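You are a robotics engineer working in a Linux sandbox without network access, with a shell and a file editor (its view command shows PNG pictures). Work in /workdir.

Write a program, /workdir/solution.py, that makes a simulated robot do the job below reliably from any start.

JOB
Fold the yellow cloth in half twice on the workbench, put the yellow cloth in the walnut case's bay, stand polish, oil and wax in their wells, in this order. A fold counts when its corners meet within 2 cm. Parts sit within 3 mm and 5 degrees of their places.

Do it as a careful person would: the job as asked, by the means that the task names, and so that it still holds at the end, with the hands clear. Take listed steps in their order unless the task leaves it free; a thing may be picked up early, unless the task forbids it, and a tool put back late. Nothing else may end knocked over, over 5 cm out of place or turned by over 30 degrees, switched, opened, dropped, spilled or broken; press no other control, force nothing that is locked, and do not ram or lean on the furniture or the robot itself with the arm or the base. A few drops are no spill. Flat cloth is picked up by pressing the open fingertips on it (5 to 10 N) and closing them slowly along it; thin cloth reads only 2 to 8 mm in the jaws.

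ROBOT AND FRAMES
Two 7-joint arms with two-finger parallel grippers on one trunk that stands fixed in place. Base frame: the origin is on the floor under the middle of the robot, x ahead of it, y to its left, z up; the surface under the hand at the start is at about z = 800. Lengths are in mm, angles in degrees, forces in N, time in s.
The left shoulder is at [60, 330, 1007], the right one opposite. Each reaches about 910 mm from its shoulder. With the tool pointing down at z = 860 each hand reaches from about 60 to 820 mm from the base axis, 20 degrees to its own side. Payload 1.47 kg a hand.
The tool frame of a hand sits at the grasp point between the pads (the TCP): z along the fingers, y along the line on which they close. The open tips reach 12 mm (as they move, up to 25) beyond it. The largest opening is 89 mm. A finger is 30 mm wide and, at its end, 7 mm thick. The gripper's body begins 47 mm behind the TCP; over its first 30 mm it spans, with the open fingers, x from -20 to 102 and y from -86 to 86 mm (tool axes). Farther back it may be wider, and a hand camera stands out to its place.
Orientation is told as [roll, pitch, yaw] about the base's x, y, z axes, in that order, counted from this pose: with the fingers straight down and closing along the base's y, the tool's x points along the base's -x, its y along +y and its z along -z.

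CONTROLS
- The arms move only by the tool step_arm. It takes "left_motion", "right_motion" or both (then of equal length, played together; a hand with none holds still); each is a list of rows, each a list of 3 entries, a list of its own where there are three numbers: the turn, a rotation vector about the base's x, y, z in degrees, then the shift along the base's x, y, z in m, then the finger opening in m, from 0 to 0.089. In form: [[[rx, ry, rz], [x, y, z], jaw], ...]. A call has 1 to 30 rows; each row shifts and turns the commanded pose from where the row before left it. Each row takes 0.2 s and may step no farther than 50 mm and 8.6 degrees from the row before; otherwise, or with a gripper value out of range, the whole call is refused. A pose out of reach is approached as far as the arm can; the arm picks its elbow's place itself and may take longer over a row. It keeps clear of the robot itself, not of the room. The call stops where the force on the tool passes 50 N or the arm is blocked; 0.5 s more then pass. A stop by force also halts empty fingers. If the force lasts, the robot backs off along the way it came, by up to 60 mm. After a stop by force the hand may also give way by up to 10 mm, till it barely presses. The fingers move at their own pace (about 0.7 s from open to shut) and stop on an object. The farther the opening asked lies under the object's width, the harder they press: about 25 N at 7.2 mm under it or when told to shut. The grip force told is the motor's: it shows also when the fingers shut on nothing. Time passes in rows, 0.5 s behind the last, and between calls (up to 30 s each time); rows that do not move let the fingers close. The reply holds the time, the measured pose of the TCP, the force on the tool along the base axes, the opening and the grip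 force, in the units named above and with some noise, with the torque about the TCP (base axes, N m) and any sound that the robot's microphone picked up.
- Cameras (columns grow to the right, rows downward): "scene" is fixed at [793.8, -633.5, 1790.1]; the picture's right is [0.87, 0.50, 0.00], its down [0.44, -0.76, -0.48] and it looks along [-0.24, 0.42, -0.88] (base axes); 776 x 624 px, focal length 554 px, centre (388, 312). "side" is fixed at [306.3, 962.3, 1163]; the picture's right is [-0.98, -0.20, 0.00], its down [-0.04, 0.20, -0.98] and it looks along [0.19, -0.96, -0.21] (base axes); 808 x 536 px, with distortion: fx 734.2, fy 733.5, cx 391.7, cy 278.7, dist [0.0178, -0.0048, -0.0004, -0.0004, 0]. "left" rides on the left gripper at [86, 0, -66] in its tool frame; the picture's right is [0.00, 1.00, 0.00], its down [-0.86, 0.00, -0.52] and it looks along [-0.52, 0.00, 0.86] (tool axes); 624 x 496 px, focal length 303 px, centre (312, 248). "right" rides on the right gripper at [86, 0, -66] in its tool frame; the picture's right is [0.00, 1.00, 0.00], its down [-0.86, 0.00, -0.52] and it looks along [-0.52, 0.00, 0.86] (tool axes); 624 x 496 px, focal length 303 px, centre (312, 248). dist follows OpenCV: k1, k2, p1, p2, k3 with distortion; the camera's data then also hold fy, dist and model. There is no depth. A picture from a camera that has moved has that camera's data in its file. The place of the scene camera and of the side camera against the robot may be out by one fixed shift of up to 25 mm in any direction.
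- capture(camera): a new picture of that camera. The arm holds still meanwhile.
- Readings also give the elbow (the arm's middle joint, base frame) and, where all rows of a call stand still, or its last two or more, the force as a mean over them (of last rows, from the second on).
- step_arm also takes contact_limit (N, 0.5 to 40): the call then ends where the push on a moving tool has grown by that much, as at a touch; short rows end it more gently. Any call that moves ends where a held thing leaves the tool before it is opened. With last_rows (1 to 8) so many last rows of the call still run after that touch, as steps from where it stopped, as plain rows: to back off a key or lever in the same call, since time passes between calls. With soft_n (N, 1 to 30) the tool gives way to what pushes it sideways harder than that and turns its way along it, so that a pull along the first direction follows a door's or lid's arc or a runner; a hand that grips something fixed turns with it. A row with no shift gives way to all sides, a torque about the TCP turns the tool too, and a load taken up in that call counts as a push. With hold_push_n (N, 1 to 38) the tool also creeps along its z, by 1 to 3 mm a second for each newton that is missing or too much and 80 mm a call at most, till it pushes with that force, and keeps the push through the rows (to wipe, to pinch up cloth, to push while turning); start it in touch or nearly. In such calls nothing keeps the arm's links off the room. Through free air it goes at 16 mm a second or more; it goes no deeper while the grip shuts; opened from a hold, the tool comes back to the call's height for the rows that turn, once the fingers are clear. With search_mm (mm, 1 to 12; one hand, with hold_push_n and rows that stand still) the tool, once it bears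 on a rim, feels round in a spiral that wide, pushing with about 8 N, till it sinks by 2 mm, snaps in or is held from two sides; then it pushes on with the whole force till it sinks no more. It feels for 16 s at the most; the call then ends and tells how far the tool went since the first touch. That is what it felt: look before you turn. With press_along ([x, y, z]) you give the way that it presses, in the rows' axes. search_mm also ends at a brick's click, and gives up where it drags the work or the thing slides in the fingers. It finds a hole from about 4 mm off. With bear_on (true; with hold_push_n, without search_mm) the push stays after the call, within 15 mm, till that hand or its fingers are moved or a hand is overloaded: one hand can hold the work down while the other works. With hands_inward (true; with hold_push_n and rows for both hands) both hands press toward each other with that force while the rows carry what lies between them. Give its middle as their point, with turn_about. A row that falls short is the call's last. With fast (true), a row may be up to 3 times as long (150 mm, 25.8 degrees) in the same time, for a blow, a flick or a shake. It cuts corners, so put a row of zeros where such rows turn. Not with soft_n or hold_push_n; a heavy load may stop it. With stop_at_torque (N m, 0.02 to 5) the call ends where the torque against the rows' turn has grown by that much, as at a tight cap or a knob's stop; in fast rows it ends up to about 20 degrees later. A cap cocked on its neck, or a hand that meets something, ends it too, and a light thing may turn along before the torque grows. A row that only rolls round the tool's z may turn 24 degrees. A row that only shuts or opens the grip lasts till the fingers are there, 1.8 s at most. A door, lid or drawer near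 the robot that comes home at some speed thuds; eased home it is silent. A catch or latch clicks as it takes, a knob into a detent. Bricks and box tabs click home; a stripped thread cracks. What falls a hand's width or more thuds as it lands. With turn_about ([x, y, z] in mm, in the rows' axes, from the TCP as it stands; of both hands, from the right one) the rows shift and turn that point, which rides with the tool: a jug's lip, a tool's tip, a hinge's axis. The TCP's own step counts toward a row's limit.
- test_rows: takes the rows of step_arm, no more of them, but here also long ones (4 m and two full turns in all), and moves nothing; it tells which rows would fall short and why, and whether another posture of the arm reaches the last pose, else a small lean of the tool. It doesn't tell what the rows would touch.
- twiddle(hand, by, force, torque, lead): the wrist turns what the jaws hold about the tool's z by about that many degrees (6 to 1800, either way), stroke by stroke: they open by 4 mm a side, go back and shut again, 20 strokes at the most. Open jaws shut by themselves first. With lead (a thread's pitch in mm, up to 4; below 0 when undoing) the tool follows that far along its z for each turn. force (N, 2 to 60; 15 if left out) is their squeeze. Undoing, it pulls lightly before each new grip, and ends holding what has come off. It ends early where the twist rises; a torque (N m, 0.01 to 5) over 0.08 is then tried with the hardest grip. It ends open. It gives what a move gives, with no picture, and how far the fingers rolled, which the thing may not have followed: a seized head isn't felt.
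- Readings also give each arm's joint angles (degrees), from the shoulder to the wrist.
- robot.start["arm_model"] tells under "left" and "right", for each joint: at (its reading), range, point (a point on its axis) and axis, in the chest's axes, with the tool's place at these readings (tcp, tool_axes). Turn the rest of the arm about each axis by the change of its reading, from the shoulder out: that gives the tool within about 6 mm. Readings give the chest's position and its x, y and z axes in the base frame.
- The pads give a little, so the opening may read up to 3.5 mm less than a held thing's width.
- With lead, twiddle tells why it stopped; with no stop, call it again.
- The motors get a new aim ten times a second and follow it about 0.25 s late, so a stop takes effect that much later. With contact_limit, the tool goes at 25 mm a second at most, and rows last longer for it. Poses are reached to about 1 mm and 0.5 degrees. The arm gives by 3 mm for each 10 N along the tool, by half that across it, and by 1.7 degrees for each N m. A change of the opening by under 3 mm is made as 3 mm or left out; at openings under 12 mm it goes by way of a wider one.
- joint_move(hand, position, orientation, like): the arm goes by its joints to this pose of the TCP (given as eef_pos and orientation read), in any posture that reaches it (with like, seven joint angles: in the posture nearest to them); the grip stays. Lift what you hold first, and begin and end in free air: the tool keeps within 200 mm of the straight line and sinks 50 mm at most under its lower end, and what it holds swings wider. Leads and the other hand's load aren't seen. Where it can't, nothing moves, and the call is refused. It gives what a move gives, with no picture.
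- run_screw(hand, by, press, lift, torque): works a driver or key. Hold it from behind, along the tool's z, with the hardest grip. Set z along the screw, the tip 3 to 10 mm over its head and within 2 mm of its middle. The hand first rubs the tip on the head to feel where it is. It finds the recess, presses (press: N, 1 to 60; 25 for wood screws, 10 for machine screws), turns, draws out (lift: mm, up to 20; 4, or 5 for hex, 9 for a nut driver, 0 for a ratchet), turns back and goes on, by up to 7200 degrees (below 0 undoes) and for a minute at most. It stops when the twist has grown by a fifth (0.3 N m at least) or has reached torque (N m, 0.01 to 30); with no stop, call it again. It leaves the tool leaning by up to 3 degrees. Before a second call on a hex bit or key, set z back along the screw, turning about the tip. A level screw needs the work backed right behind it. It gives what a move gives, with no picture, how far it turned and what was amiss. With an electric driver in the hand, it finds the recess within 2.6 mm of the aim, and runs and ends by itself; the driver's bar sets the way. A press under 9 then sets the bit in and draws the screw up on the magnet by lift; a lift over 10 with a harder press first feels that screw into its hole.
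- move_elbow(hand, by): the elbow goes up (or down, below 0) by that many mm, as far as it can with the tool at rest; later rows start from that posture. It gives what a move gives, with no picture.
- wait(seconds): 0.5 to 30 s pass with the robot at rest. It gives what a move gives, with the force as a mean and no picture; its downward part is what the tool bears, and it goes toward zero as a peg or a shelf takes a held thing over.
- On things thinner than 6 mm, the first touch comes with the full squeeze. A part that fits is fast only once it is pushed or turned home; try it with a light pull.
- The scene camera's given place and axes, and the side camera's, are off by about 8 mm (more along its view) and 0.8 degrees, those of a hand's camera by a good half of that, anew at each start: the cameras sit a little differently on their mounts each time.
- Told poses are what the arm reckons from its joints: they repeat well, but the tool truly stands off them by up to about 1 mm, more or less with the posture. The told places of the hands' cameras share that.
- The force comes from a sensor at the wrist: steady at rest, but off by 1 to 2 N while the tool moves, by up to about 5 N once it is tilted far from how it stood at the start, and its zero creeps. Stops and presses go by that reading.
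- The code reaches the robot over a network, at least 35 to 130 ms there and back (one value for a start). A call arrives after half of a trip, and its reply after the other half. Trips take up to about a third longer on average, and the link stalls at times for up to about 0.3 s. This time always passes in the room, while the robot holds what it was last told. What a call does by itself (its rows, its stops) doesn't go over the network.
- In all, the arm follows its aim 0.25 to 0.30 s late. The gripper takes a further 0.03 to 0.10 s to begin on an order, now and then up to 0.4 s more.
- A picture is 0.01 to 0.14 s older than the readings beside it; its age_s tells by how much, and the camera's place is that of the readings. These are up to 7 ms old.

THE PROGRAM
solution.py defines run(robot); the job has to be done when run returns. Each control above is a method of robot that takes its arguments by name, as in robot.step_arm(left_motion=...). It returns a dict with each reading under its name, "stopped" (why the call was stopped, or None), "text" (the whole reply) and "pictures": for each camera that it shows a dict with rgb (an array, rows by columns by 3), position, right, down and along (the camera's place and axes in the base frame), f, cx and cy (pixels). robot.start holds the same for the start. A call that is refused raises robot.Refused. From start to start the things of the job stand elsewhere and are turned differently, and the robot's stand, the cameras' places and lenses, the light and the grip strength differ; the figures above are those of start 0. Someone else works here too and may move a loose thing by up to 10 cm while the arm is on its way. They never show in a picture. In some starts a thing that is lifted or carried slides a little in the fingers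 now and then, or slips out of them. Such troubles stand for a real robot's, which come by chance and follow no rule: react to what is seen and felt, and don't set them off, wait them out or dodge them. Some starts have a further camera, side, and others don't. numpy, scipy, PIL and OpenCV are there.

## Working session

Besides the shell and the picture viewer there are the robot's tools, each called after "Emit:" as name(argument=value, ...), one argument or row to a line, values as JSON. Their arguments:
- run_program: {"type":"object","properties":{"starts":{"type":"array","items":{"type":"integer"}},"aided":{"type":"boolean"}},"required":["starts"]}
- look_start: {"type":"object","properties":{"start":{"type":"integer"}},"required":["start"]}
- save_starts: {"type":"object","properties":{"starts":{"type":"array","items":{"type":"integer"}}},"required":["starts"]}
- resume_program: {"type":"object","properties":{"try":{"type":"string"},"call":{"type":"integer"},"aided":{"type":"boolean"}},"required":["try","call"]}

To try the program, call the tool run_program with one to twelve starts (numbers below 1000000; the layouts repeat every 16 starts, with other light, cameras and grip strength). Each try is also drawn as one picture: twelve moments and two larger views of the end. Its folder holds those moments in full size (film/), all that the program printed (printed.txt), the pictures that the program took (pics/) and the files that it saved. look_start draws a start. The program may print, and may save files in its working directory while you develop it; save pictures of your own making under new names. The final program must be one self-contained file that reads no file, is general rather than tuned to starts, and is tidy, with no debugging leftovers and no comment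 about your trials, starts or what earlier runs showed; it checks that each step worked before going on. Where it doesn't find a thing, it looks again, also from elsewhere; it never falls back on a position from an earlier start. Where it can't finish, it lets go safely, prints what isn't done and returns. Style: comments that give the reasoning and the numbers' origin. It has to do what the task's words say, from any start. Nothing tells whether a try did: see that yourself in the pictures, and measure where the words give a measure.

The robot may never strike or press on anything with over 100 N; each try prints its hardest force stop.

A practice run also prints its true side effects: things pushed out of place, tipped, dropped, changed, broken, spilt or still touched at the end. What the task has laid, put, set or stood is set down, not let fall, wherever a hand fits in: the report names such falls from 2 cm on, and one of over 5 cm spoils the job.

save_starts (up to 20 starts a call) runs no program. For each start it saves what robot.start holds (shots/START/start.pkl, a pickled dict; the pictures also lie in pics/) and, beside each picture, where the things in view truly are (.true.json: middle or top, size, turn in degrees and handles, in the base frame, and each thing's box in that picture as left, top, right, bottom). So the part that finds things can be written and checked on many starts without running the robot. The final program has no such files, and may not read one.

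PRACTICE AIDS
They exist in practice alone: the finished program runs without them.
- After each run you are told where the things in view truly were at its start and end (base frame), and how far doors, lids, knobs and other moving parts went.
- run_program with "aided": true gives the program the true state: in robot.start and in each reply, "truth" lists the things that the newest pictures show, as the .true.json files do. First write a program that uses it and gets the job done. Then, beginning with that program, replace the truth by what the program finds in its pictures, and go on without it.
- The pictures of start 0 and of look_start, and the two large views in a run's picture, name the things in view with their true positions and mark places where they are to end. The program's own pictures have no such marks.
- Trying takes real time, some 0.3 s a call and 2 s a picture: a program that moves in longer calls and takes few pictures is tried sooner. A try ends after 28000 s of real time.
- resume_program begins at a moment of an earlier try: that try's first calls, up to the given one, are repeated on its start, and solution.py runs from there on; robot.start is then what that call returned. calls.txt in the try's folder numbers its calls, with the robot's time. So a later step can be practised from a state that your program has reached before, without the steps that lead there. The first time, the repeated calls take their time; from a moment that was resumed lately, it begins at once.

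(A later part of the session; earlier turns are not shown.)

Emit:
run_program(
  starts=[124,125,126,127,128,129,130,131,132,133,134,135],
  aided=true,
)

```text
start 124: the program ran to its end; ended at 474 s after 201 calls; force stops 0; side effects: none; picture: runs/019_start124/film.png
truly, at the start (base frame, mm): yellow cloth middle [585.0, 186.0, 826.0], its own corners [[636.0, 189.0, 801.0], [589.0, 273.0, 801.0], [632.0, 197.0, 840.0], [557.0, 75.0, 805.0]], 20% lying open; workbench top [460.0, -130.0, 802.0], turned -90.0 degrees; walnut case's bay top [570.0, -317.0, 812.0], turned -91.0 degrees; walnut case middle [570.0, -357.0, 818.0], turned -91.0 degrees; guitar polish bottle middle [641.0, -553.0, 854.0], turned -87.0 degrees; fretboard oil bottle middle [566.0, -552.0, 846.0], turned -84.0 degrees; fret wax tin middle [491.0, -551.0, 822.0], turned -91.0 degrees; black neck bolt middle [747.0, -19.0, 840.0], turned -99.0 degrees; mahogany trial block middle [747.0, -19.0, 818.0], turned -99.0 degrees; left bench drawer middle [422.0, 100.0, 678.0], slid to 0.0 (shut 0.0, open 340.0); cardboard sheet middle [632.0, -278.0, 802.0], turned -90.0 degrees; pencil middle [770.0, -190.0, 808.0], turned -83.0 degrees
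truly, at the end (base frame, mm): yellow cloth middle [574.0, -323.0, 821.0], its own corners [[513.0, -241.0, 813.0], [511.0, -242.0, 812.0], [497.0, -270.0, 813.0], [505.0, -281.0, 814.0]], 24% lying open; workbench top [460.0, -130.0, 802.0], turned -90.0 degrees; walnut case's bay top [571.0, -317.0, 812.0], turned -91.0 degrees; walnut case middle [570.0, -357.0, 818.0], turned -91.0 degrees; guitar polish bottle middle [641.0, -553.0, 854.0], turned -87.0 degrees; fretboard oil bottle middle [566.0, -552.0, 846.0], turned -84.0 degrees; fret wax tin middle [491.0, -551.0, 822.0], turned -91.0 degrees; cardboard sheet middle [632.0, -278.0, 802.0], turned -90.0 degrees; steel threaded insert middle [718.0, -409.0, 810.0], turned -71.0 degrees; brass threaded insert middle [749.0, -324.0, 810.0], turned -71.0 degrees; pencil middle [770.0, -190.0, 808.0], turned -83.0 degrees; vise jaw middle [208.0, 480.0, 858.0], slid to 80.0 (shut 0.0, open 90.0); right bench drawer middle [421.0, -480.0, 678.0], slid to 0.0 (shut 0.0, open 340.0); long hex key middle [717.0, -545.0, 814.0], turned -13.0 degrees; vise handle middle [121.0, 480.0, 840.0], turned to 7200.0 degrees (shut 0.0, open 8100.0); black neck bolt middle [747.0, -19.0, 840.0], turned -99.0 degrees
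truly, parts that move: left bench drawer slides from 0 (shut) to 340 (open) mm: 0 at the start, 0 to 0 on the way, 0 at the end; vise jaw slides from 0 (shut) to 90 (open) mm: 80 at the start, 80 to 80 on the way, 80 at the end; vise handle turns from 0 (shut) to 8100 (open) degrees: 7200 at the start, 7200 to 7200 on the way, 7200 at the end; right bench drawer slides from 0 (shut) to 340 (open) mm: 0 at the start, 0 to 0 on the way, 0 at the end

start 125: the program ran to its end; ended at 351 s after 139 calls; force stops 0; side effects: none; picture: runs/019_start125/film.png
truly, at the start (base frame, mm): yellow cloth middle [637.0, 355.0, 818.0], its own corners [[681.0, 365.0, 801.0], [628.0, 442.0, 801.0], [701.0, 376.0, 816.0], [593.0, 258.0, 805.0]], 19% lying open; workbench top [510.0, 20.0, 802.0], turned -90.0 degrees; walnut case's bay top [615.0, -166.0, 812.0], turned -93.0 degrees; walnut case middle [613.0, -206.0, 818.0], turned -93.0 degrees; guitar polish bottle middle [675.0, -405.0, 854.0], turned -90.0 degrees; fretboard oil bottle middle [600.0, -401.0, 846.0], turned -87.0 degrees; fret wax tin middle [525.0, -396.0, 822.0], turned -93.0 degrees; plywood board middle [678.0, -751.0, 977.0], turned -91.0 degrees; grip mat middle [685.0, -765.0, 972.0], its own corners [[552.0, -560.0, 972.0], [552.0, -961.0, 972.0], [760.0, -974.0, 972.0], [850.0, -560.0, 972.0]], 100% lying open; drill press table middle [695.0, -757.0, 954.0], slid to 0.0 (shut 0.0, open 40.0); drill chuck middle [700.0, -750.0, 1132.0], turned to -0.2 degrees (shut 0.0, open 360.0)
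truly, at the end (base frame, mm): yellow cloth middle [353.0, 177.0, 802.0], its own corners [[506.0, 51.0, 801.0], [461.0, 337.0, 807.0], [234.0, 306.0, 811.0], [261.0, 26.0, 801.0]], 79% lying open; workbench top [510.0, 20.0, 802.0], turned -90.0 degrees; walnut case's bay top [616.0, -166.0, 812.0], turned -93.0 degrees; walnut case middle [614.0, -206.0, 818.0], turned -93.0 degrees; guitar polish bottle middle [675.0, -405.0, 854.0], turned -90.0 degrees; fretboard oil bottle middle [600.0, -401.0, 846.0], turned -87.0 degrees; fret wax tin middle [525.0, -396.0, 822.0], turned -93.0 degrees; vise jaw middle [258.0, 630.0, 858.0], slid to 80.0 (shut 0.0, open 90.0); vise handle middle [171.0, 630.0, 840.0], turned to 7200.0 degrees (shut 0.0, open 8100.0); oil bottle cap middle [670.0, 720.0, 943.0], turned -80.0 degrees
truly, parts that move: drill press table slides from 0 (shut) to 40 (open) mm: 0 at the start, 0 to 0 on the way, 0 at the end; drill chuck turns from 0 (shut) to 360 (open) degrees: -0.2 at the start, -0.2 to -0.2 on the way, -0.2 at the end; drill quill slides from 0 (shut) to 60 (open) mm: 48.6 at the start, 48.6 to 48.6 on the way, 48.6 at the end; left bench drawer slides from 0 (shut) to 340 (open) mm: 0 at the start, 0 to 0 on the way, 0 at the end; right bench drawer slides from 0 (shut) to 340 (open) mm: 0 at the start, 0 to 0 on the way, 0 at the end; vise jaw slides from 0 (shut) to 90 (open) mm: 80 at the start, 80 to 80 on the way, 80 at the end; vise handle turns from 0 (shut) to 8100 (open) degrees: 7200 at the start, 7200 to 7200 on the way, 7200 at the end

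start 126: the program ran to its end; ended at 358 s after 143 calls; force stops 0; side effects: none; picture: runs/019_start126/film.png
truly, at the start (base frame, mm): yellow cloth middle [618.0, 313.0, 825.0], its own corners [[671.0, 320.0, 801.0], [614.0, 402.0, 801.0], [674.0, 351.0, 827.0], [574.0, 215.0, 806.0]], 19% lying open; workbench top [510.0, 20.0, 802.0], turned -90.0 degrees; walnut case's bay top [604.0, -192.0, 812.0], turned -93.0 degrees; walnut case middle [602.0, -232.0, 818.0], turned -93.0 degrees; guitar polish bottle middle [666.0, -430.0, 854.0], turned -89.0 degrees; fretboard oil bottle middle [592.0, -427.0, 846.0], turned -86.0 degrees; fret wax tin middle [517.0, -424.0, 822.0], turned -93.0 degrees; cardboard sheet middle [667.0, -155.0, 802.0], turned -92.0 degrees
truly, at the end (base frame, mm): yellow cloth middle [406.0, 138.0, 805.0], its own corners [[278.0, 1.0, 801.0], [533.0, -3.0, 816.0], [553.0, 280.0, 801.0], [292.0, 279.0, 801.0]], 81% lying open; workbench top [510.0, 20.0, 802.0], turned -90.0 degrees; walnut case's bay top [604.0, -193.0, 812.0], turned -93.0 degrees; walnut case middle [603.0, -232.0, 818.0], turned -93.0 degrees; guitar polish bottle middle [667.0, -431.0, 854.0], turned -89.0 degrees; fretboard oil bottle middle [592.0, -427.0, 846.0], turned -86.0 degrees; fret wax tin middle [517.0, -424.0, 822.0], turned -93.0 degrees; vise jaw middle [258.0, 630.0, 858.0], slid to 80.0 (shut 0.0, open 90.0); vise handle middle [171.0, 630.0, 840.0], turned to 7200.0 degrees (shut 0.0, open 8100.0); oil bottle cap middle [670.0, 720.0, 943.0], turned -80.0 degrees
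truly, parts that move: vise jaw slides from 0 (shut) to 90 (open) mm: 80 at the start, 80 to 80 on the way, 80 at the end; vise handle turns from 0 (shut) to 8100 (open) degrees: 7200 at the start, 7200 to 7200 on the way, 7200 at the end

start 127: the program ran to its end; ended at 319 s after 128 calls; force stops 0; side effects: none; picture: runs/019_start127/film.png
truly, at the start (base frame, mm): yellow cloth middle [593.0, 286.0, 818.0], its own corners [[627.0, 301.0, 801.0], [558.0, 373.0, 801.0], [647.0, 325.0, 804.0], [567.0, 175.0, 808.0]], 20% lying open; workbench top [460.0, -30.0, 802.0], turned -90.0 degrees; walnut case's bay top [558.0, -211.0, 812.0], turned -92.0 degrees; walnut case middle [557.0, -251.0, 818.0], turned -92.0 degrees; guitar polish bottle middle [625.0, -448.0, 854.0], turned -88.0 degrees; fretboard oil bottle middle [550.0, -446.0, 846.0], turned -85.0 degrees; fret wax tin middle [475.0, -444.0, 822.0], turned -92.0 degrees; right bench drawer middle [422.0, -380.0, 678.0], slid to 0.0 (shut 0.0, open 340.0); cardboard sheet middle [620.0, -173.0, 802.0], turned -91.0 degrees; long hex key middle [701.0, -441.0, 814.0], turned -14.0 degrees; steel threaded insert middle [704.0, -305.0, 810.0], turned -72.0 degrees; brass threaded insert middle [736.0, -221.0, 810.0], turned -72.0 degrees; left bench drawer middle [422.0, 200.0, 678.0], slid to 0.0 (shut 0.0, open 340.0); black neck bolt middle [739.0, 84.0, 840.0], turned -100.0 degrees
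truly, at the end (base frame, mm): yellow cloth middle [440.0, 134.0, 806.0], its own corners [[543.0, -8.0, 804.0], [299.0, -8.0, 802.0], [316.0, 288.0, 801.0], [566.0, 267.0, 801.0]], 84% lying open; workbench top [460.0, -30.0, 802.0], turned -90.0 degrees; walnut case's bay top [559.0, -212.0, 812.0], turned -92.0 degrees; walnut case middle [558.0, -252.0, 818.0], turned -92.0 degrees; guitar polish bottle middle [625.0, -448.0, 854.0], turned -88.0 degrees; fretboard oil bottle middle [550.0, -446.0, 846.0], turned -85.0 degrees; fret wax tin middle [475.0, -444.0, 822.0], turned -92.0 degrees; left bench drawer middle [422.0, 200.0, 678.0], slid to 0.0 (shut 0.0, open 340.0); cardboard sheet middle [621.0, -173.0, 802.0], turned -91.0 degrees; black neck bolt middle [740.0, 84.0, 840.0], turned -100.0 degrees; mahogany trial block middle [740.0, 84.0, 818.0], turned -100.0 degrees; pencil middle [760.0, -87.0, 808.0], turned -84.0 degrees; sanding block middle [770.0, 320.0, 815.0], turned -10.0 degrees; brass threaded insert middle [737.0, -221.0, 810.0], turned -72.0 degrees; vise jaw middle [208.0, 580.0, 858.0], slid to 80.0 (shut 0.0, open 90.0); steel threaded insert middle [704.0, -305.0, 810.0], turned -72.0 degrees
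truly, parts that move: right bench drawer slides from 0 (shut) to 340 (open) mm: 0 at the start, 0 to 0 on the way, 0 at the end; left bench drawer slides from 0 (shut) to 340 (open) mm: 0 at the start, 0 to 0 on the way, 0 at the end; vise jaw slides from 0 (shut) to 90 (open) mm: 80 at the start, 80 to 80 on the way, 80 at the end; vise handle turns from 0 (shut) to 8100 (open) degrees: 7200 at the start, 7200 to 7200 on the way, 7200 at the end

start 128: the program ran to its end; ended at 222 s after 89 calls; force stops 0; side effects: none; picture: runs/019_start128/film.png
truly, at the start (base frame, mm): yellow cloth middle [577.0, 200.0, 822.0], its own corners [[623.0, 234.0, 801.0], [542.0, 296.0, 801.0], [626.0, 258.0, 815.0], [552.0, 113.0, 805.0]], 21% lying open; workbench top [460.0, -80.0, 802.0], turned -90.0 degrees; walnut case's bay top [559.0, -274.0, 812.0], turned -92.0 degrees; walnut case middle [558.0, -314.0, 818.0], turned -92.0 degrees; guitar polish bottle middle [623.0, -512.0, 854.0], turned -89.0 degrees; fretboard oil bottle middle [548.0, -509.0, 846.0], turned -86.0 degrees; fret wax tin middle [473.0, -506.0, 822.0], turned -92.0 degrees; cardboard sheet middle [622.0, -236.0, 802.0], turned -92.0 degrees; steel threaded insert middle [704.0, -370.0, 810.0], turned -72.0 degrees; right bench drawer middle [422.0, -430.0, 678.0], slid to 0.0 (shut 0.0, open 340.0); long hex key middle [699.0, -505.0, 814.0], turned -14.0 degrees; brass threaded insert middle [737.0, -286.0, 810.0], turned -72.0 degrees
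truly, at the end (base frame, mm): yellow cloth middle [420.0, 72.0, 804.0], its own corners [[294.0, 228.0, 801.0], [274.0, -65.0, 801.0], [558.0, -78.0, 810.0], [545.0, 216.0, 803.0]], 92% lying open; workbench top [460.0, -80.0, 802.0], turned -90.0 degrees; walnut case's bay top [559.0, -274.0, 812.0], turned -92.0 degrees; walnut case middle [558.0, -314.0, 818.0], turned -92.0 degrees; guitar polish bottle middle [623.0, -512.0, 854.0], turned -89.0 degrees; fretboard oil bottle middle [548.0, -509.0, 846.0], turned -86.0 degrees; fret wax tin middle [473.0, -506.0, 822.0], turned -92.0 degrees; left bench drawer middle [422.0, 150.0, 678.0], slid to 0.0 (shut 0.0, open 340.0); cardboard sheet middle [622.0, -236.0, 802.0], turned -92.0 degrees; black neck bolt middle [743.0, 19.0, 840.0], turned -100.0 degrees; mahogany trial block middle [743.0, 19.0, 818.0], turned -100.0 degrees; pencil middle [762.0, -152.0, 808.0], turned -84.0 degrees; sanding block middle [770.0, 270.0, 815.0], turned -10.0 degrees; brass threaded insert middle [737.0, -286.0, 810.0], turned -72.0 degrees; vise jaw middle [208.0, 530.0, 858.0], slid to 80.0 (shut 0.0, open 90.0); steel threaded insert middle [704.0, -370.0, 810.0], turned -72.0 degrees
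truly, parts that move: right bench drawer slides from 0 (shut) to 340 (open) mm: 0 at the start, 0 to 0 on the way, 0 at the end; left bench drawer slides from 0 (shut) to 340 (open) mm: 0 at the start, 0 to 0 on the way, 0 at the end; vise jaw slides from 0 (shut) to 90 (open) mm: 80 at the start, 80 to 80 on the way, 80 at the end; vise handle turns from 0 (shut) to 8100 (open) degrees: 7200 at the start, 7200 to 7200 on the way, 7200 at the end

start 129: the program ran to its end; ended at 411 s after 167 calls; force stops 0; side effects: none; picture: runs/019_start129/film.png
truly, at the start (base frame, mm): yellow cloth middle [592.0, 291.0, 824.0], its own corners [[634.0, 300.0, 801.0], [585.0, 385.0, 801.0], [659.0, 342.0, 801.0], [552.0, 189.0, 804.0]], 22% lying open; workbench top [460.0, -30.0, 802.0], turned -90.0 degrees; walnut case's bay top [563.0, -225.0, 812.0], turned -93.0 degrees; walnut case middle [561.0, -265.0, 818.0], turned -93.0 degrees; guitar polish bottle middle [625.0, -463.0, 854.0], turned -89.0 degrees; fretboard oil bottle middle [550.0, -459.0, 846.0], turned -86.0 degrees; fret wax tin middle [475.0, -456.0, 822.0], turned -93.0 degrees; left bench drawer middle [422.0, 200.0, 678.0], slid to 0.0 (shut 0.0, open 340.0); black neck bolt middle [749.0, 67.0, 840.0], turned -101.0 degrees; cardboard sheet middle [625.0, -187.0, 802.0], turned -92.0 degrees
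truly, at the end (base frame, mm): yellow cloth middle [327.0, 8.0, 803.0], its own corners [[254.0, -138.0, 811.0], [264.0, 160.0, 803.0], [257.0, 149.0, 802.0], [284.0, -140.0, 801.0]], 50% lying open; workbench top [460.0, -30.0, 802.0], turned -90.0 degrees; walnut case's bay top [563.0, -225.0, 812.0], turned -93.0 degrees; walnut case middle [561.0, -265.0, 818.0], turned -93.0 degrees; guitar polish bottle middle [625.0, -463.0, 854.0], turned -89.0 degrees; fretboard oil bottle middle [550.0, -459.0, 846.0], turned -86.0 degrees; fret wax tin middle [475.0, -456.0, 822.0], turned -93.0 degrees; left bench drawer middle [422.0, 200.0, 678.0], slid to 0.0 (shut 0.0, open 340.0); cardboard sheet middle [626.0, -187.0, 802.0], turned -92.0 degrees; vise jaw middle [208.0, 580.0, 858.0], slid to 80.0 (shut 0.0, open 90.0); black neck bolt middle [749.0, 67.0, 840.0], turned -101.0 degrees; mahogany trial block middle [749.0, 67.0, 818.0], turned -101.0 degrees; vise handle middle [121.0, 580.0, 840.0], turned to 7200.0 degrees (shut 0.0, open 8100.0); pencil middle [767.0, -104.0, 808.0], turned -85.0 degrees; brass threaded insert middle [740.0, -238.0, 810.0], turned -73.0 degrees
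truly, parts that move: left bench drawer slides from 0 (shut) to 340 (open) mm: 0 at the start, 0 to 0 on the way, 0 at the end; right bench drawer slides from 0 (shut) to 340 (open) mm: 0 at the start, 0 to 0 on the way, 0 at the end; vise jaw slides from 0 (shut) to 90 (open) mm: 80 at the start, 80 to 80 on the way, 80 at the end; vise handle turns from 0 (shut) to 8100 (open) degrees: 7200 at the start, 7200 to 7200 on the way, 7200 at the end

start 130: the program ran to its end; ended at 368 s after 151 calls; force stops 0; side effects: none; picture: runs/019_start130/film.png
truly, at the start (base frame, mm): yellow cloth middle [652.0, 329.0, 820.0], its own corners [[688.0, 338.0, 801.0], [626.0, 420.0, 801.0], [705.0, 352.0, 801.0], [667.0, 214.0, 805.0]], 21% lying open; workbench top [510.0, 20.0, 802.0], turned -90.0 degrees; walnut case's bay top [622.0, -185.0, 812.0], turned -91.0 degrees; walnut case middle [621.0, -225.0, 818.0], turned -91.0 degrees; guitar polish bottle middle [691.0, -420.0, 854.0], turned -87.0 degrees; fretboard oil bottle middle [616.0, -419.0, 846.0], turned -84.0 degrees; fret wax tin middle [541.0, -418.0, 822.0], turned -91.0 degrees; plywood board middle [678.0, -751.0, 977.0], turned -91.0 degrees; grip mat middle [685.0, -765.0, 972.0], its own corners [[552.0, -560.0, 972.0], [552.0, -961.0, 972.0], [760.0, -974.0, 972.0], [850.0, -560.0, 972.0]], 100% lying open; drill press table middle [695.0, -757.0, 954.0], slid to 0.0 (shut 0.0, open 40.0); drill chuck middle [700.0, -750.0, 1132.0], turned to -0.2 degrees (shut 0.0, open 360.0)
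truly, at the end (base frame, mm): yellow cloth middle [394.0, 154.0, 804.0], its own corners [[287.0, 2.0, 804.0], [509.0, 32.0, 804.0], [529.0, 303.0, 801.0], [263.0, 281.0, 804.0]], 85% lying open; workbench top [510.0, 20.0, 802.0], turned -90.0 degrees; walnut case's bay top [622.0, -185.0, 812.0], turned -91.0 degrees; walnut case middle [621.0, -225.0, 818.0], turned -91.0 degrees; guitar polish bottle middle [691.0, -421.0, 854.0], turned -87.0 degrees; fretboard oil bottle middle [616.0, -420.0, 846.0], turned -84.0 degrees; fret wax tin middle [541.0, -419.0, 822.0], turned -91.0 degrees; vise jaw middle [258.0, 630.0, 858.0], slid to 80.0 (shut 0.0, open 90.0); vise handle middle [171.0, 630.0, 840.0], turned to 7200.0 degrees (shut 0.0, open 8100.0)
truly, parts that move: drill press table slides from 0 (shut) to 40 (open) mm: 0 at the start, 0 to 0 on the way, 0 at the end; drill chuck turns from 0 (shut) to 360 (open) degrees: -0.2 at the start, -0.2 to -0.2 on the way, -0.2 at the end; drill quill slides from 0 (shut) to 60 (open) mm: 48.6 at the start, 48.6 to 48.6 on the way, 48.6 at the end; left bench drawer slides from 0 (shut) to 340 (open) mm: 0 at the start, 0 to 0 on the way, 0 at the end; right bench drawer slides from 0 (shut) to 340 (open) mm: 0 at the start, 0 to 0 on the way, 0 at the end; vise jaw slides from 0 (shut) to 90 (open) mm: 80 at the start, 80 to 80 on the way, 80 at the end; vise handle turns from 0 (shut) to 8100 (open) degrees: 7200 at the start, 7200 to 7200 on the way, 7200 at the end

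start 131: the program ran to its end; ended at 377 s after 159 calls; force stops 0; side effects: none; picture: runs/019_start131/film.png
truly, at the start (base frame, mm): yellow cloth middle [605.0, 319.0, 820.0], its own corners [[644.0, 340.0, 801.0], [573.0, 413.0, 801.0], [623.0, 360.0, 827.0], [622.0, 197.0, 804.0]], 23% lying open; workbench top [460.0, 20.0, 802.0], turned -90.0 degrees; walnut case's bay top [579.0, -184.0, 812.0], turned -90.0 degrees; walnut case middle [579.0, -224.0, 818.0], turned -90.0 degrees; guitar polish bottle middle [653.0, -419.0, 854.0], turned -86.0 degrees; fretboard oil bottle middle [578.0, -420.0, 846.0], turned -83.0 degrees; fret wax tin middle [503.0, -420.0, 822.0], turned -90.0 degrees; plywood board middle [628.0, -751.0, 977.0], turned -91.0 degrees; drill chuck middle [650.0, -750.0, 1132.0], turned to -0.2 degrees (shut 0.0, open 360.0); grip mat middle [635.0, -765.0, 972.0], its own corners [[502.0, -560.0, 972.0], [502.0, -961.0, 972.0], [710.0, -974.0, 972.0], [800.0, -560.0, 972.0]], 100% lying open; black neck bolt middle [750.0, 117.0, 840.0], turned -98.0 degrees; drill press table middle [645.0, -756.0, 954.0], slid to 0.0 (shut 0.0, open 40.0); mahogany trial block middle [750.0, 117.0, 818.0], turned -98.0 degrees; drill quill middle [650.0, -750.0, 1240.0], slid to 48.6 (shut 0.0, open 60.0); left bench drawer middle [422.0, 250.0, 678.0], slid to 0.0 (shut 0.0, open 340.0); cardboard sheet middle [639.0, -144.0, 802.0], turned -89.0 degrees
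truly, at the end (base frame, mm): yellow cloth middle [324.0, 47.0, 802.0], its own corners [[241.0, 193.0, 801.0], [272.0, 192.0, 801.0], [277.0, -103.0, 801.0], [243.0, -100.0, 801.0]], 55% lying open; workbench top [460.0, 20.0, 802.0], turned -90.0 degrees; walnut case's bay top [579.0, -185.0, 812.0], turned -90.0 degrees; walnut case middle [579.0, -225.0, 818.0], turned -90.0 degrees; guitar polish bottle middle [653.0, -419.0, 854.0], turned -86.0 degrees; fretboard oil bottle middle [578.0, -420.0, 846.0], turned -83.0 degrees; fret wax tin middle [503.0, -420.0, 822.0], turned -90.0 degrees; left bench drawer middle [422.0, 250.0, 678.0], slid to 0.0 (shut 0.0, open 340.0); cardboard sheet middle [639.0, -144.0, 802.0], turned -89.0 degrees; vise jaw middle [208.0, 630.0, 858.0], slid to 80.0 (shut 0.0, open 90.0); black neck bolt middle [750.0, 116.0, 840.0], turned -98.0 degrees; mahogany trial block middle [750.0, 116.0, 818.0], turned -98.0 degrees; vise handle middle [121.0, 630.0, 840.0], turned to 7200.0 degrees (shut 0.0, open 8100.0); pencil middle [776.0, -53.0, 808.0], turned -82.0 degrees; right bench drawer middle [421.0, -330.0, 678.0], slid to 0.0 (shut 0.0, open 340.0)
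truly, parts that move: drill chuck turns from 0 (shut) to 360 (open) degrees: -0.2 at the start, -0.2 to -0.2 on the way, -0.2 at the end; drill press table slides from 0 (shut) to 40 (open) mm: 0 at the start, 0 to 0 on the way, 0 at the end; drill quill slides from 0 (shut) to 60 (open) mm: 48.6 at the start, 48.6 to 48.6 on the way, 48.6 at the end; left bench drawer slides from 0 (shut) to 340 (open) mm: 0 at the start, 0 to 0 on the way, 0 at the end; vise jaw slides from 0 (shut) to 90 (open) mm: 80 at the start, 80 to 80 on the way, 80 at the end; vise handle turns from 0 (shut) to 8100 (open) degrees: 7200 at the start, 7200 to 7200 on the way, 7200 at the end; right bench drawer slides from 0 (shut) to 340 (open) mm: 0 at the start, 0 to 0 on the way, 0 at the end

start 132: the program ran to its end; ended at 155 s after 61 calls; force stops 0; side effects: none; picture: runs/019_start132/film.png
truly, at the start (base frame, mm): yellow cloth middle [609.0, 487.0, 821.0], its own corners [[653.0, 499.0, 801.0], [613.0, 612.0, 801.0], [661.0, 513.0, 827.0], [551.0, 401.0, 801.0]], 21% lying open; workbench top [510.0, 170.0, 802.0], turned -90.0 degrees; walnut case's bay top [617.0, -36.0, 812.0], turned -89.0 degrees; walnut case middle [618.0, -76.0, 818.0], turned -89.0 degrees; guitar polish bottle middle [695.0, -270.0, 854.0], turned -85.0 degrees; fretboard oil bottle middle [620.0, -271.0, 846.0], turned -82.0 degrees; fret wax tin middle [545.0, -273.0, 822.0], turned -89.0 degrees; plywood board middle [678.0, -601.0, 977.0], turned -90.0 degrees; drill chuck middle [700.0, -600.0, 1132.0], turned to -0.2 degrees (shut 0.0, open 360.0); grip mat middle [685.0, -615.0, 972.0], its own corners [[552.0, -410.0, 972.0], [552.0, -811.0, 972.0],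 [760.0, -823.0, 972.0], [850.0, -410.0, 972.0]], 100% lying open; drill press table middle [695.0, -606.0, 954.0], slid to 0.0 (shut 0.0, open 40.0); drill quill middle [700.0, -600.0, 1240.0], slid to 48.6 (shut 0.0, open 60.0); guitar neck middle [702.0, -863.0, 996.0], turned -90.0 degrees; cardboard sheet middle [677.0, 5.0, 802.0], turned -88.0 degrees; black neck bolt middle [784.0, 267.0, 840.0], turned -97.0 degrees
truly, at the end (base frame, mm): yellow cloth middle [491.0, 315.0, 804.0], its own corners [[614.0, 158.0, 804.0], [634.0, 447.0, 801.0], [381.0, 477.0, 808.0], [340.0, 186.0, 802.0]], 90% lying open; workbench top [510.0, 170.0, 802.0], turned -90.0 degrees; walnut case's bay top [617.0, -36.0, 812.0], turned -89.0 degrees; walnut case middle [618.0, -76.0, 818.0], turned -89.0 degrees; guitar polish bottle middle [695.0, -270.0, 854.0], turned -85.0 degrees; fretboard oil bottle middle [620.0, -271.0, 846.0], turned -82.0 degrees; fret wax tin middle [545.0, -273.0, 822.0], turned -89.0 degrees; cardboard sheet middle [677.0, 5.0, 802.0], turned -88.0 degrees; black neck bolt middle [784.0, 267.0, 840.0], turned -97.0 degrees; mahogany trial block middle [784.0, 267.0, 818.0], turned -97.0 degrees; sanding block middle [820.0, 520.0, 815.0], turned -10.0 degrees; pencil middle [813.0, 98.0, 808.0], turned -81.0 degrees; brass threaded insert middle [795.0, -37.0, 810.0], turned -69.0 degrees; vise jaw middle [258.0, 780.0, 858.0], slid to 80.0 (shut 0.0, open 90.0); steel threaded insert middle [767.0, -123.0, 810.0], turned -69.0 degrees; hard felt block middle [810.0, 730.0, 811.0], turned -75.0 degrees
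truly, parts that move: drill chuck turns from 0 (shut) to 360 (open) degrees: -0.2 at the start, -0.2 to -0.2 on the way, -0.2 at the end; drill press table slides from 0 (shut) to 40 (open) mm: 0 at the start, 0 to 0 on the way, 0 at the end; drill quill slides from 0 (shut) to 60 (open) mm: 48.6 at the start, 48.6 to 48.6 on the way, 48.6 at the end; vise jaw slides from 0 (shut) to 90 (open) mm: 80 at the start, 80 to 80 on the way, 80 at the end; vise handle turns from 0 (shut) to 8100 (open) degrees: 7200 at the start, 7200 to 7200 on the way, 7200 at the end

start 133: the program ran to its end; ended at 356 s after 142 calls; force stops 0; side effects: none; picture: runs/019_start133/film.png
truly, at the start (base frame, mm): yellow cloth middle [669.0, 200.0, 817.0], its own corners [[698.0, 209.0, 801.0], [650.0, 285.0, 801.0], [712.0, 264.0, 805.0], [630.0, 132.0, 811.0]], 22% lying open; workbench top [510.0, -130.0, 802.0], turned -90.0 degrees; walnut case's bay top [622.0, -310.0, 812.0], turned -91.0 degrees; walnut case middle [621.0, -350.0, 818.0], turned -91.0 degrees; guitar polish bottle middle [692.0, -546.0, 854.0], turned -87.0 degrees; fretboard oil bottle middle [617.0, -545.0, 846.0], turned -84.0 degrees; fret wax tin middle [542.0, -545.0, 822.0], turned -91.0 degrees
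truly, at the end (base frame, mm): yellow cloth middle [400.0, 22.0, 804.0], its own corners [[272.0, 168.0, 801.0], [281.0, -98.0, 813.0], [521.0, -124.0, 804.0], [491.0, 151.0, 807.0]], 82% lying open; workbench top [510.0, -130.0, 802.0], turned -90.0 degrees; walnut case's bay top [622.0, -310.0, 812.0], turned -91.0 degrees; walnut case middle [621.0, -350.0, 818.0], turned -91.0 degrees; guitar polish bottle middle [693.0, -546.0, 854.0], turned -87.0 degrees; fretboard oil bottle middle [618.0, -545.0, 846.0], turned -84.0 degrees; fret wax tin middle [543.0, -545.0, 822.0], turned -91.0 degrees; vise jaw middle [258.0, 480.0, 858.0], slid to 80.0 (shut 0.0, open 90.0); vise handle middle [171.0, 480.0, 840.0], turned to 7200.0 degrees (shut 0.0, open 8100.0); oil bottle cap middle [670.0, 570.0, 943.0], turned -80.0 degrees
truly, parts that move: vise jaw slides from 0 (shut) to 90 (open) mm: 80 at the start, 80 to 80 on the way, 80 at the end; vise handle turns from 0 (shut) to 8100 (open) degrees: 7200 at the start, 7200 to 7200 on the way, 7200 at the end

start 134: the program ran to its end; ended at 363 s after 151 calls; force stops 0; side effects: none; picture: runs/019_start134/film.png
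truly, at the start (base frame, mm): yellow cloth middle [651.0, 343.0, 819.0], its own corners [[699.0, 365.0, 801.0], [617.0, 427.0, 801.0], [708.0, 338.0, 812.0], [635.0, 221.0, 805.0]], 21% lying open; workbench top [510.0, 20.0, 802.0], turned -90.0 degrees; walnut case's bay top [614.0, -183.0, 812.0], turned -90.0 degrees; walnut case middle [614.0, -223.0, 818.0], turned -90.0 degrees; guitar polish bottle middle [688.0, -417.0, 854.0], turned -86.0 degrees; fretboard oil bottle middle [613.0, -418.0, 846.0], turned -83.0 degrees; fret wax tin middle [538.0, -418.0, 822.0], turned -90.0 degrees; drill chuck middle [700.0, -750.0, 1132.0], turned to -0.2 degrees (shut 0.0, open 360.0); plywood board middle [678.0, -751.0, 977.0], turned -91.0 degrees; drill quill middle [700.0, -750.0, 1240.0], slid to 48.6 (shut 0.0, open 60.0); grip mat middle [685.0, -765.0, 972.0], its own corners [[552.0, -560.0, 972.0], [552.0, -961.0, 972.0], [760.0, -974.0, 972.0], [850.0, -560.0, 972.0]], 100% lying open; drill press table middle [695.0, -757.0, 954.0], slid to 0.0 (shut 0.0, open 40.0)
truly, at the end (base frame, mm): yellow cloth middle [472.0, 154.0, 804.0], its own corners [[321.0, 17.0, 806.0], [605.0, 4.0, 807.0], [607.0, 298.0, 801.0], [353.0, 310.0, 804.0]], 92% lying open; workbench top [510.0, 20.0, 802.0], turned -90.0 degrees; walnut case's bay top [614.0, -183.0, 812.0], turned -90.0 degrees; walnut case middle [614.0, -223.0, 818.0], turned -90.0 degrees; guitar polish bottle middle [688.0, -417.0, 854.0], turned -86.0 degrees; fretboard oil bottle middle [613.0, -418.0, 846.0], turned -83.0 degrees; fret wax tin middle [538.0, -418.0, 822.0], turned -90.0 degrees; left bench drawer middle [472.0, 250.0, 678.0], slid to 0.0 (shut 0.0, open 340.0); cardboard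 sheet middle [675.0, -142.0, 802.0], turned -89.0 degrees; black neck bolt middle [785.0, 118.0, 840.0], turned -98.0 degrees; mahogany trial block middle [785.0, 118.0, 818.0], turned -98.0 degrees; pencil middle [811.0, -52.0, 808.0], turned -82.0 degrees; sanding block middle [820.0, 370.0, 815.0], turned -10.0 degrees; brass threaded insert middle [792.0, -187.0, 810.0], turned -70.0 degrees; vise jaw middle [258.0, 630.0, 858.0], slid to 80.0 (shut 0.0, open 90.0); steel threaded insert middle [763.0, -272.0, 810.0], turned -70.0 degrees
truly, parts that move: drill chuck turns from 0 (shut) to 360 (open) degrees: -0.2 at the start, -0.2 to -0.2 on the way, -0.2 at the end; drill quill slides from 0 (shut) to 60 (open) mm: 48.6 at the start, 48.6 to 48.6 on the way, 48.6 at the end; drill press table slides from 0 (shut) to 40 (open) mm: 0 at the start, 0 to 0 on the way, 0 at the end; left bench drawer slides from 0 (shut) to 340 (open) mm: 0 at the start, 0 to 0 on the way, 0 at the end; right bench drawer slides from 0 (shut) to 340 (open) mm: 0 at the start, 0 to 0 on the way, 0 at the end; vise jaw slides from 0 (shut) to 90 (open) mm: 80 at the start, 80 to 80 on the way, 80 at the end; vise handle turns from 0 (shut) to 8100 (open) degrees: 7200 at the start, 7200 to 7200 on the way, 7200 at the end

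start 135: the program ran to its end; ended at 261 s after 101 calls; force stops 0; side effects: none; picture: runs/019_start135/film.png
truly, at the start (base frame, mm): yellow cloth middle [602.0, 224.0, 819.0], its own corners [[644.0, 247.0, 801.0], [580.0, 339.0, 801.0], [634.0, 304.0, 816.0], [589.0, 79.0, 804.0]], 26% lying open; workbench top [510.0, -80.0, 802.0], turned -90.0 degrees; walnut case's bay top [617.0, -268.0, 812.0], turned -91.0 degrees; walnut case middle [617.0, -308.0, 818.0], turned -91.0 degrees; guitar polish bottle middle [687.0, -504.0, 854.0], turned -87.0 degrees; fretboard oil bottle middle [612.0, -503.0, 846.0], turned -84.0 degrees; fret wax tin middle [537.0, -502.0, 822.0], turned -91.0 degrees
truly, at the end (base frame, mm): yellow cloth middle [497.0, 75.0, 804.0], its own corners [[624.0, -83.0, 806.0], [638.0, 209.0, 801.0], [386.0, 239.0, 802.0], [343.0, -54.0, 801.0]], 91% lying open; workbench top [510.0, -80.0, 802.0], turned -90.0 degrees; walnut case's bay top [617.0, -268.0, 812.0], turned -91.0 degrees; walnut case middle [617.0, -308.0, 818.0], turned -91.0 degrees; guitar polish bottle middle [687.0, -504.0, 854.0], turned -87.0 degrees; fretboard oil bottle middle [612.0, -503.0, 846.0], turned -84.0 degrees; fret wax tin middle [537.0, -502.0, 822.0], turned -91.0 degrees; cardboard sheet middle [679.0, -229.0, 802.0], turned -90.0 degrees; black neck bolt middle [794.0, 30.0, 840.0], turned -99.0 degrees; mahogany trial block middle [794.0, 30.0, 818.0], turned -99.0 degrees; sanding block middle [820.0, 270.0, 815.0], turned -10.0 degrees; pencil middle [817.0, -140.0, 808.0], turned -83.0 degrees; brass threaded insert middle [795.0, -275.0, 810.0], turned -71.0 degrees; steel threaded insert middle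 [764.0, -360.0, 810.0], turned -71.0 degrees; vise jaw middle [258.0, 530.0, 858.0], slid to 80.0 (shut 0.0, open 90.0); hard felt block middle [810.0, 480.0, 811.0], turned -75.0 degrees
truly, parts that move: vise jaw slides from 0 (shut) to 90 (open) mm: 80 at the start, 80 to 80 on the way, 80 at the end; vise handle turns from 0 (shut) to 8100 (open) degrees: 7200 at the start, 7200 to 7200 on the way, 7200 at the end
```

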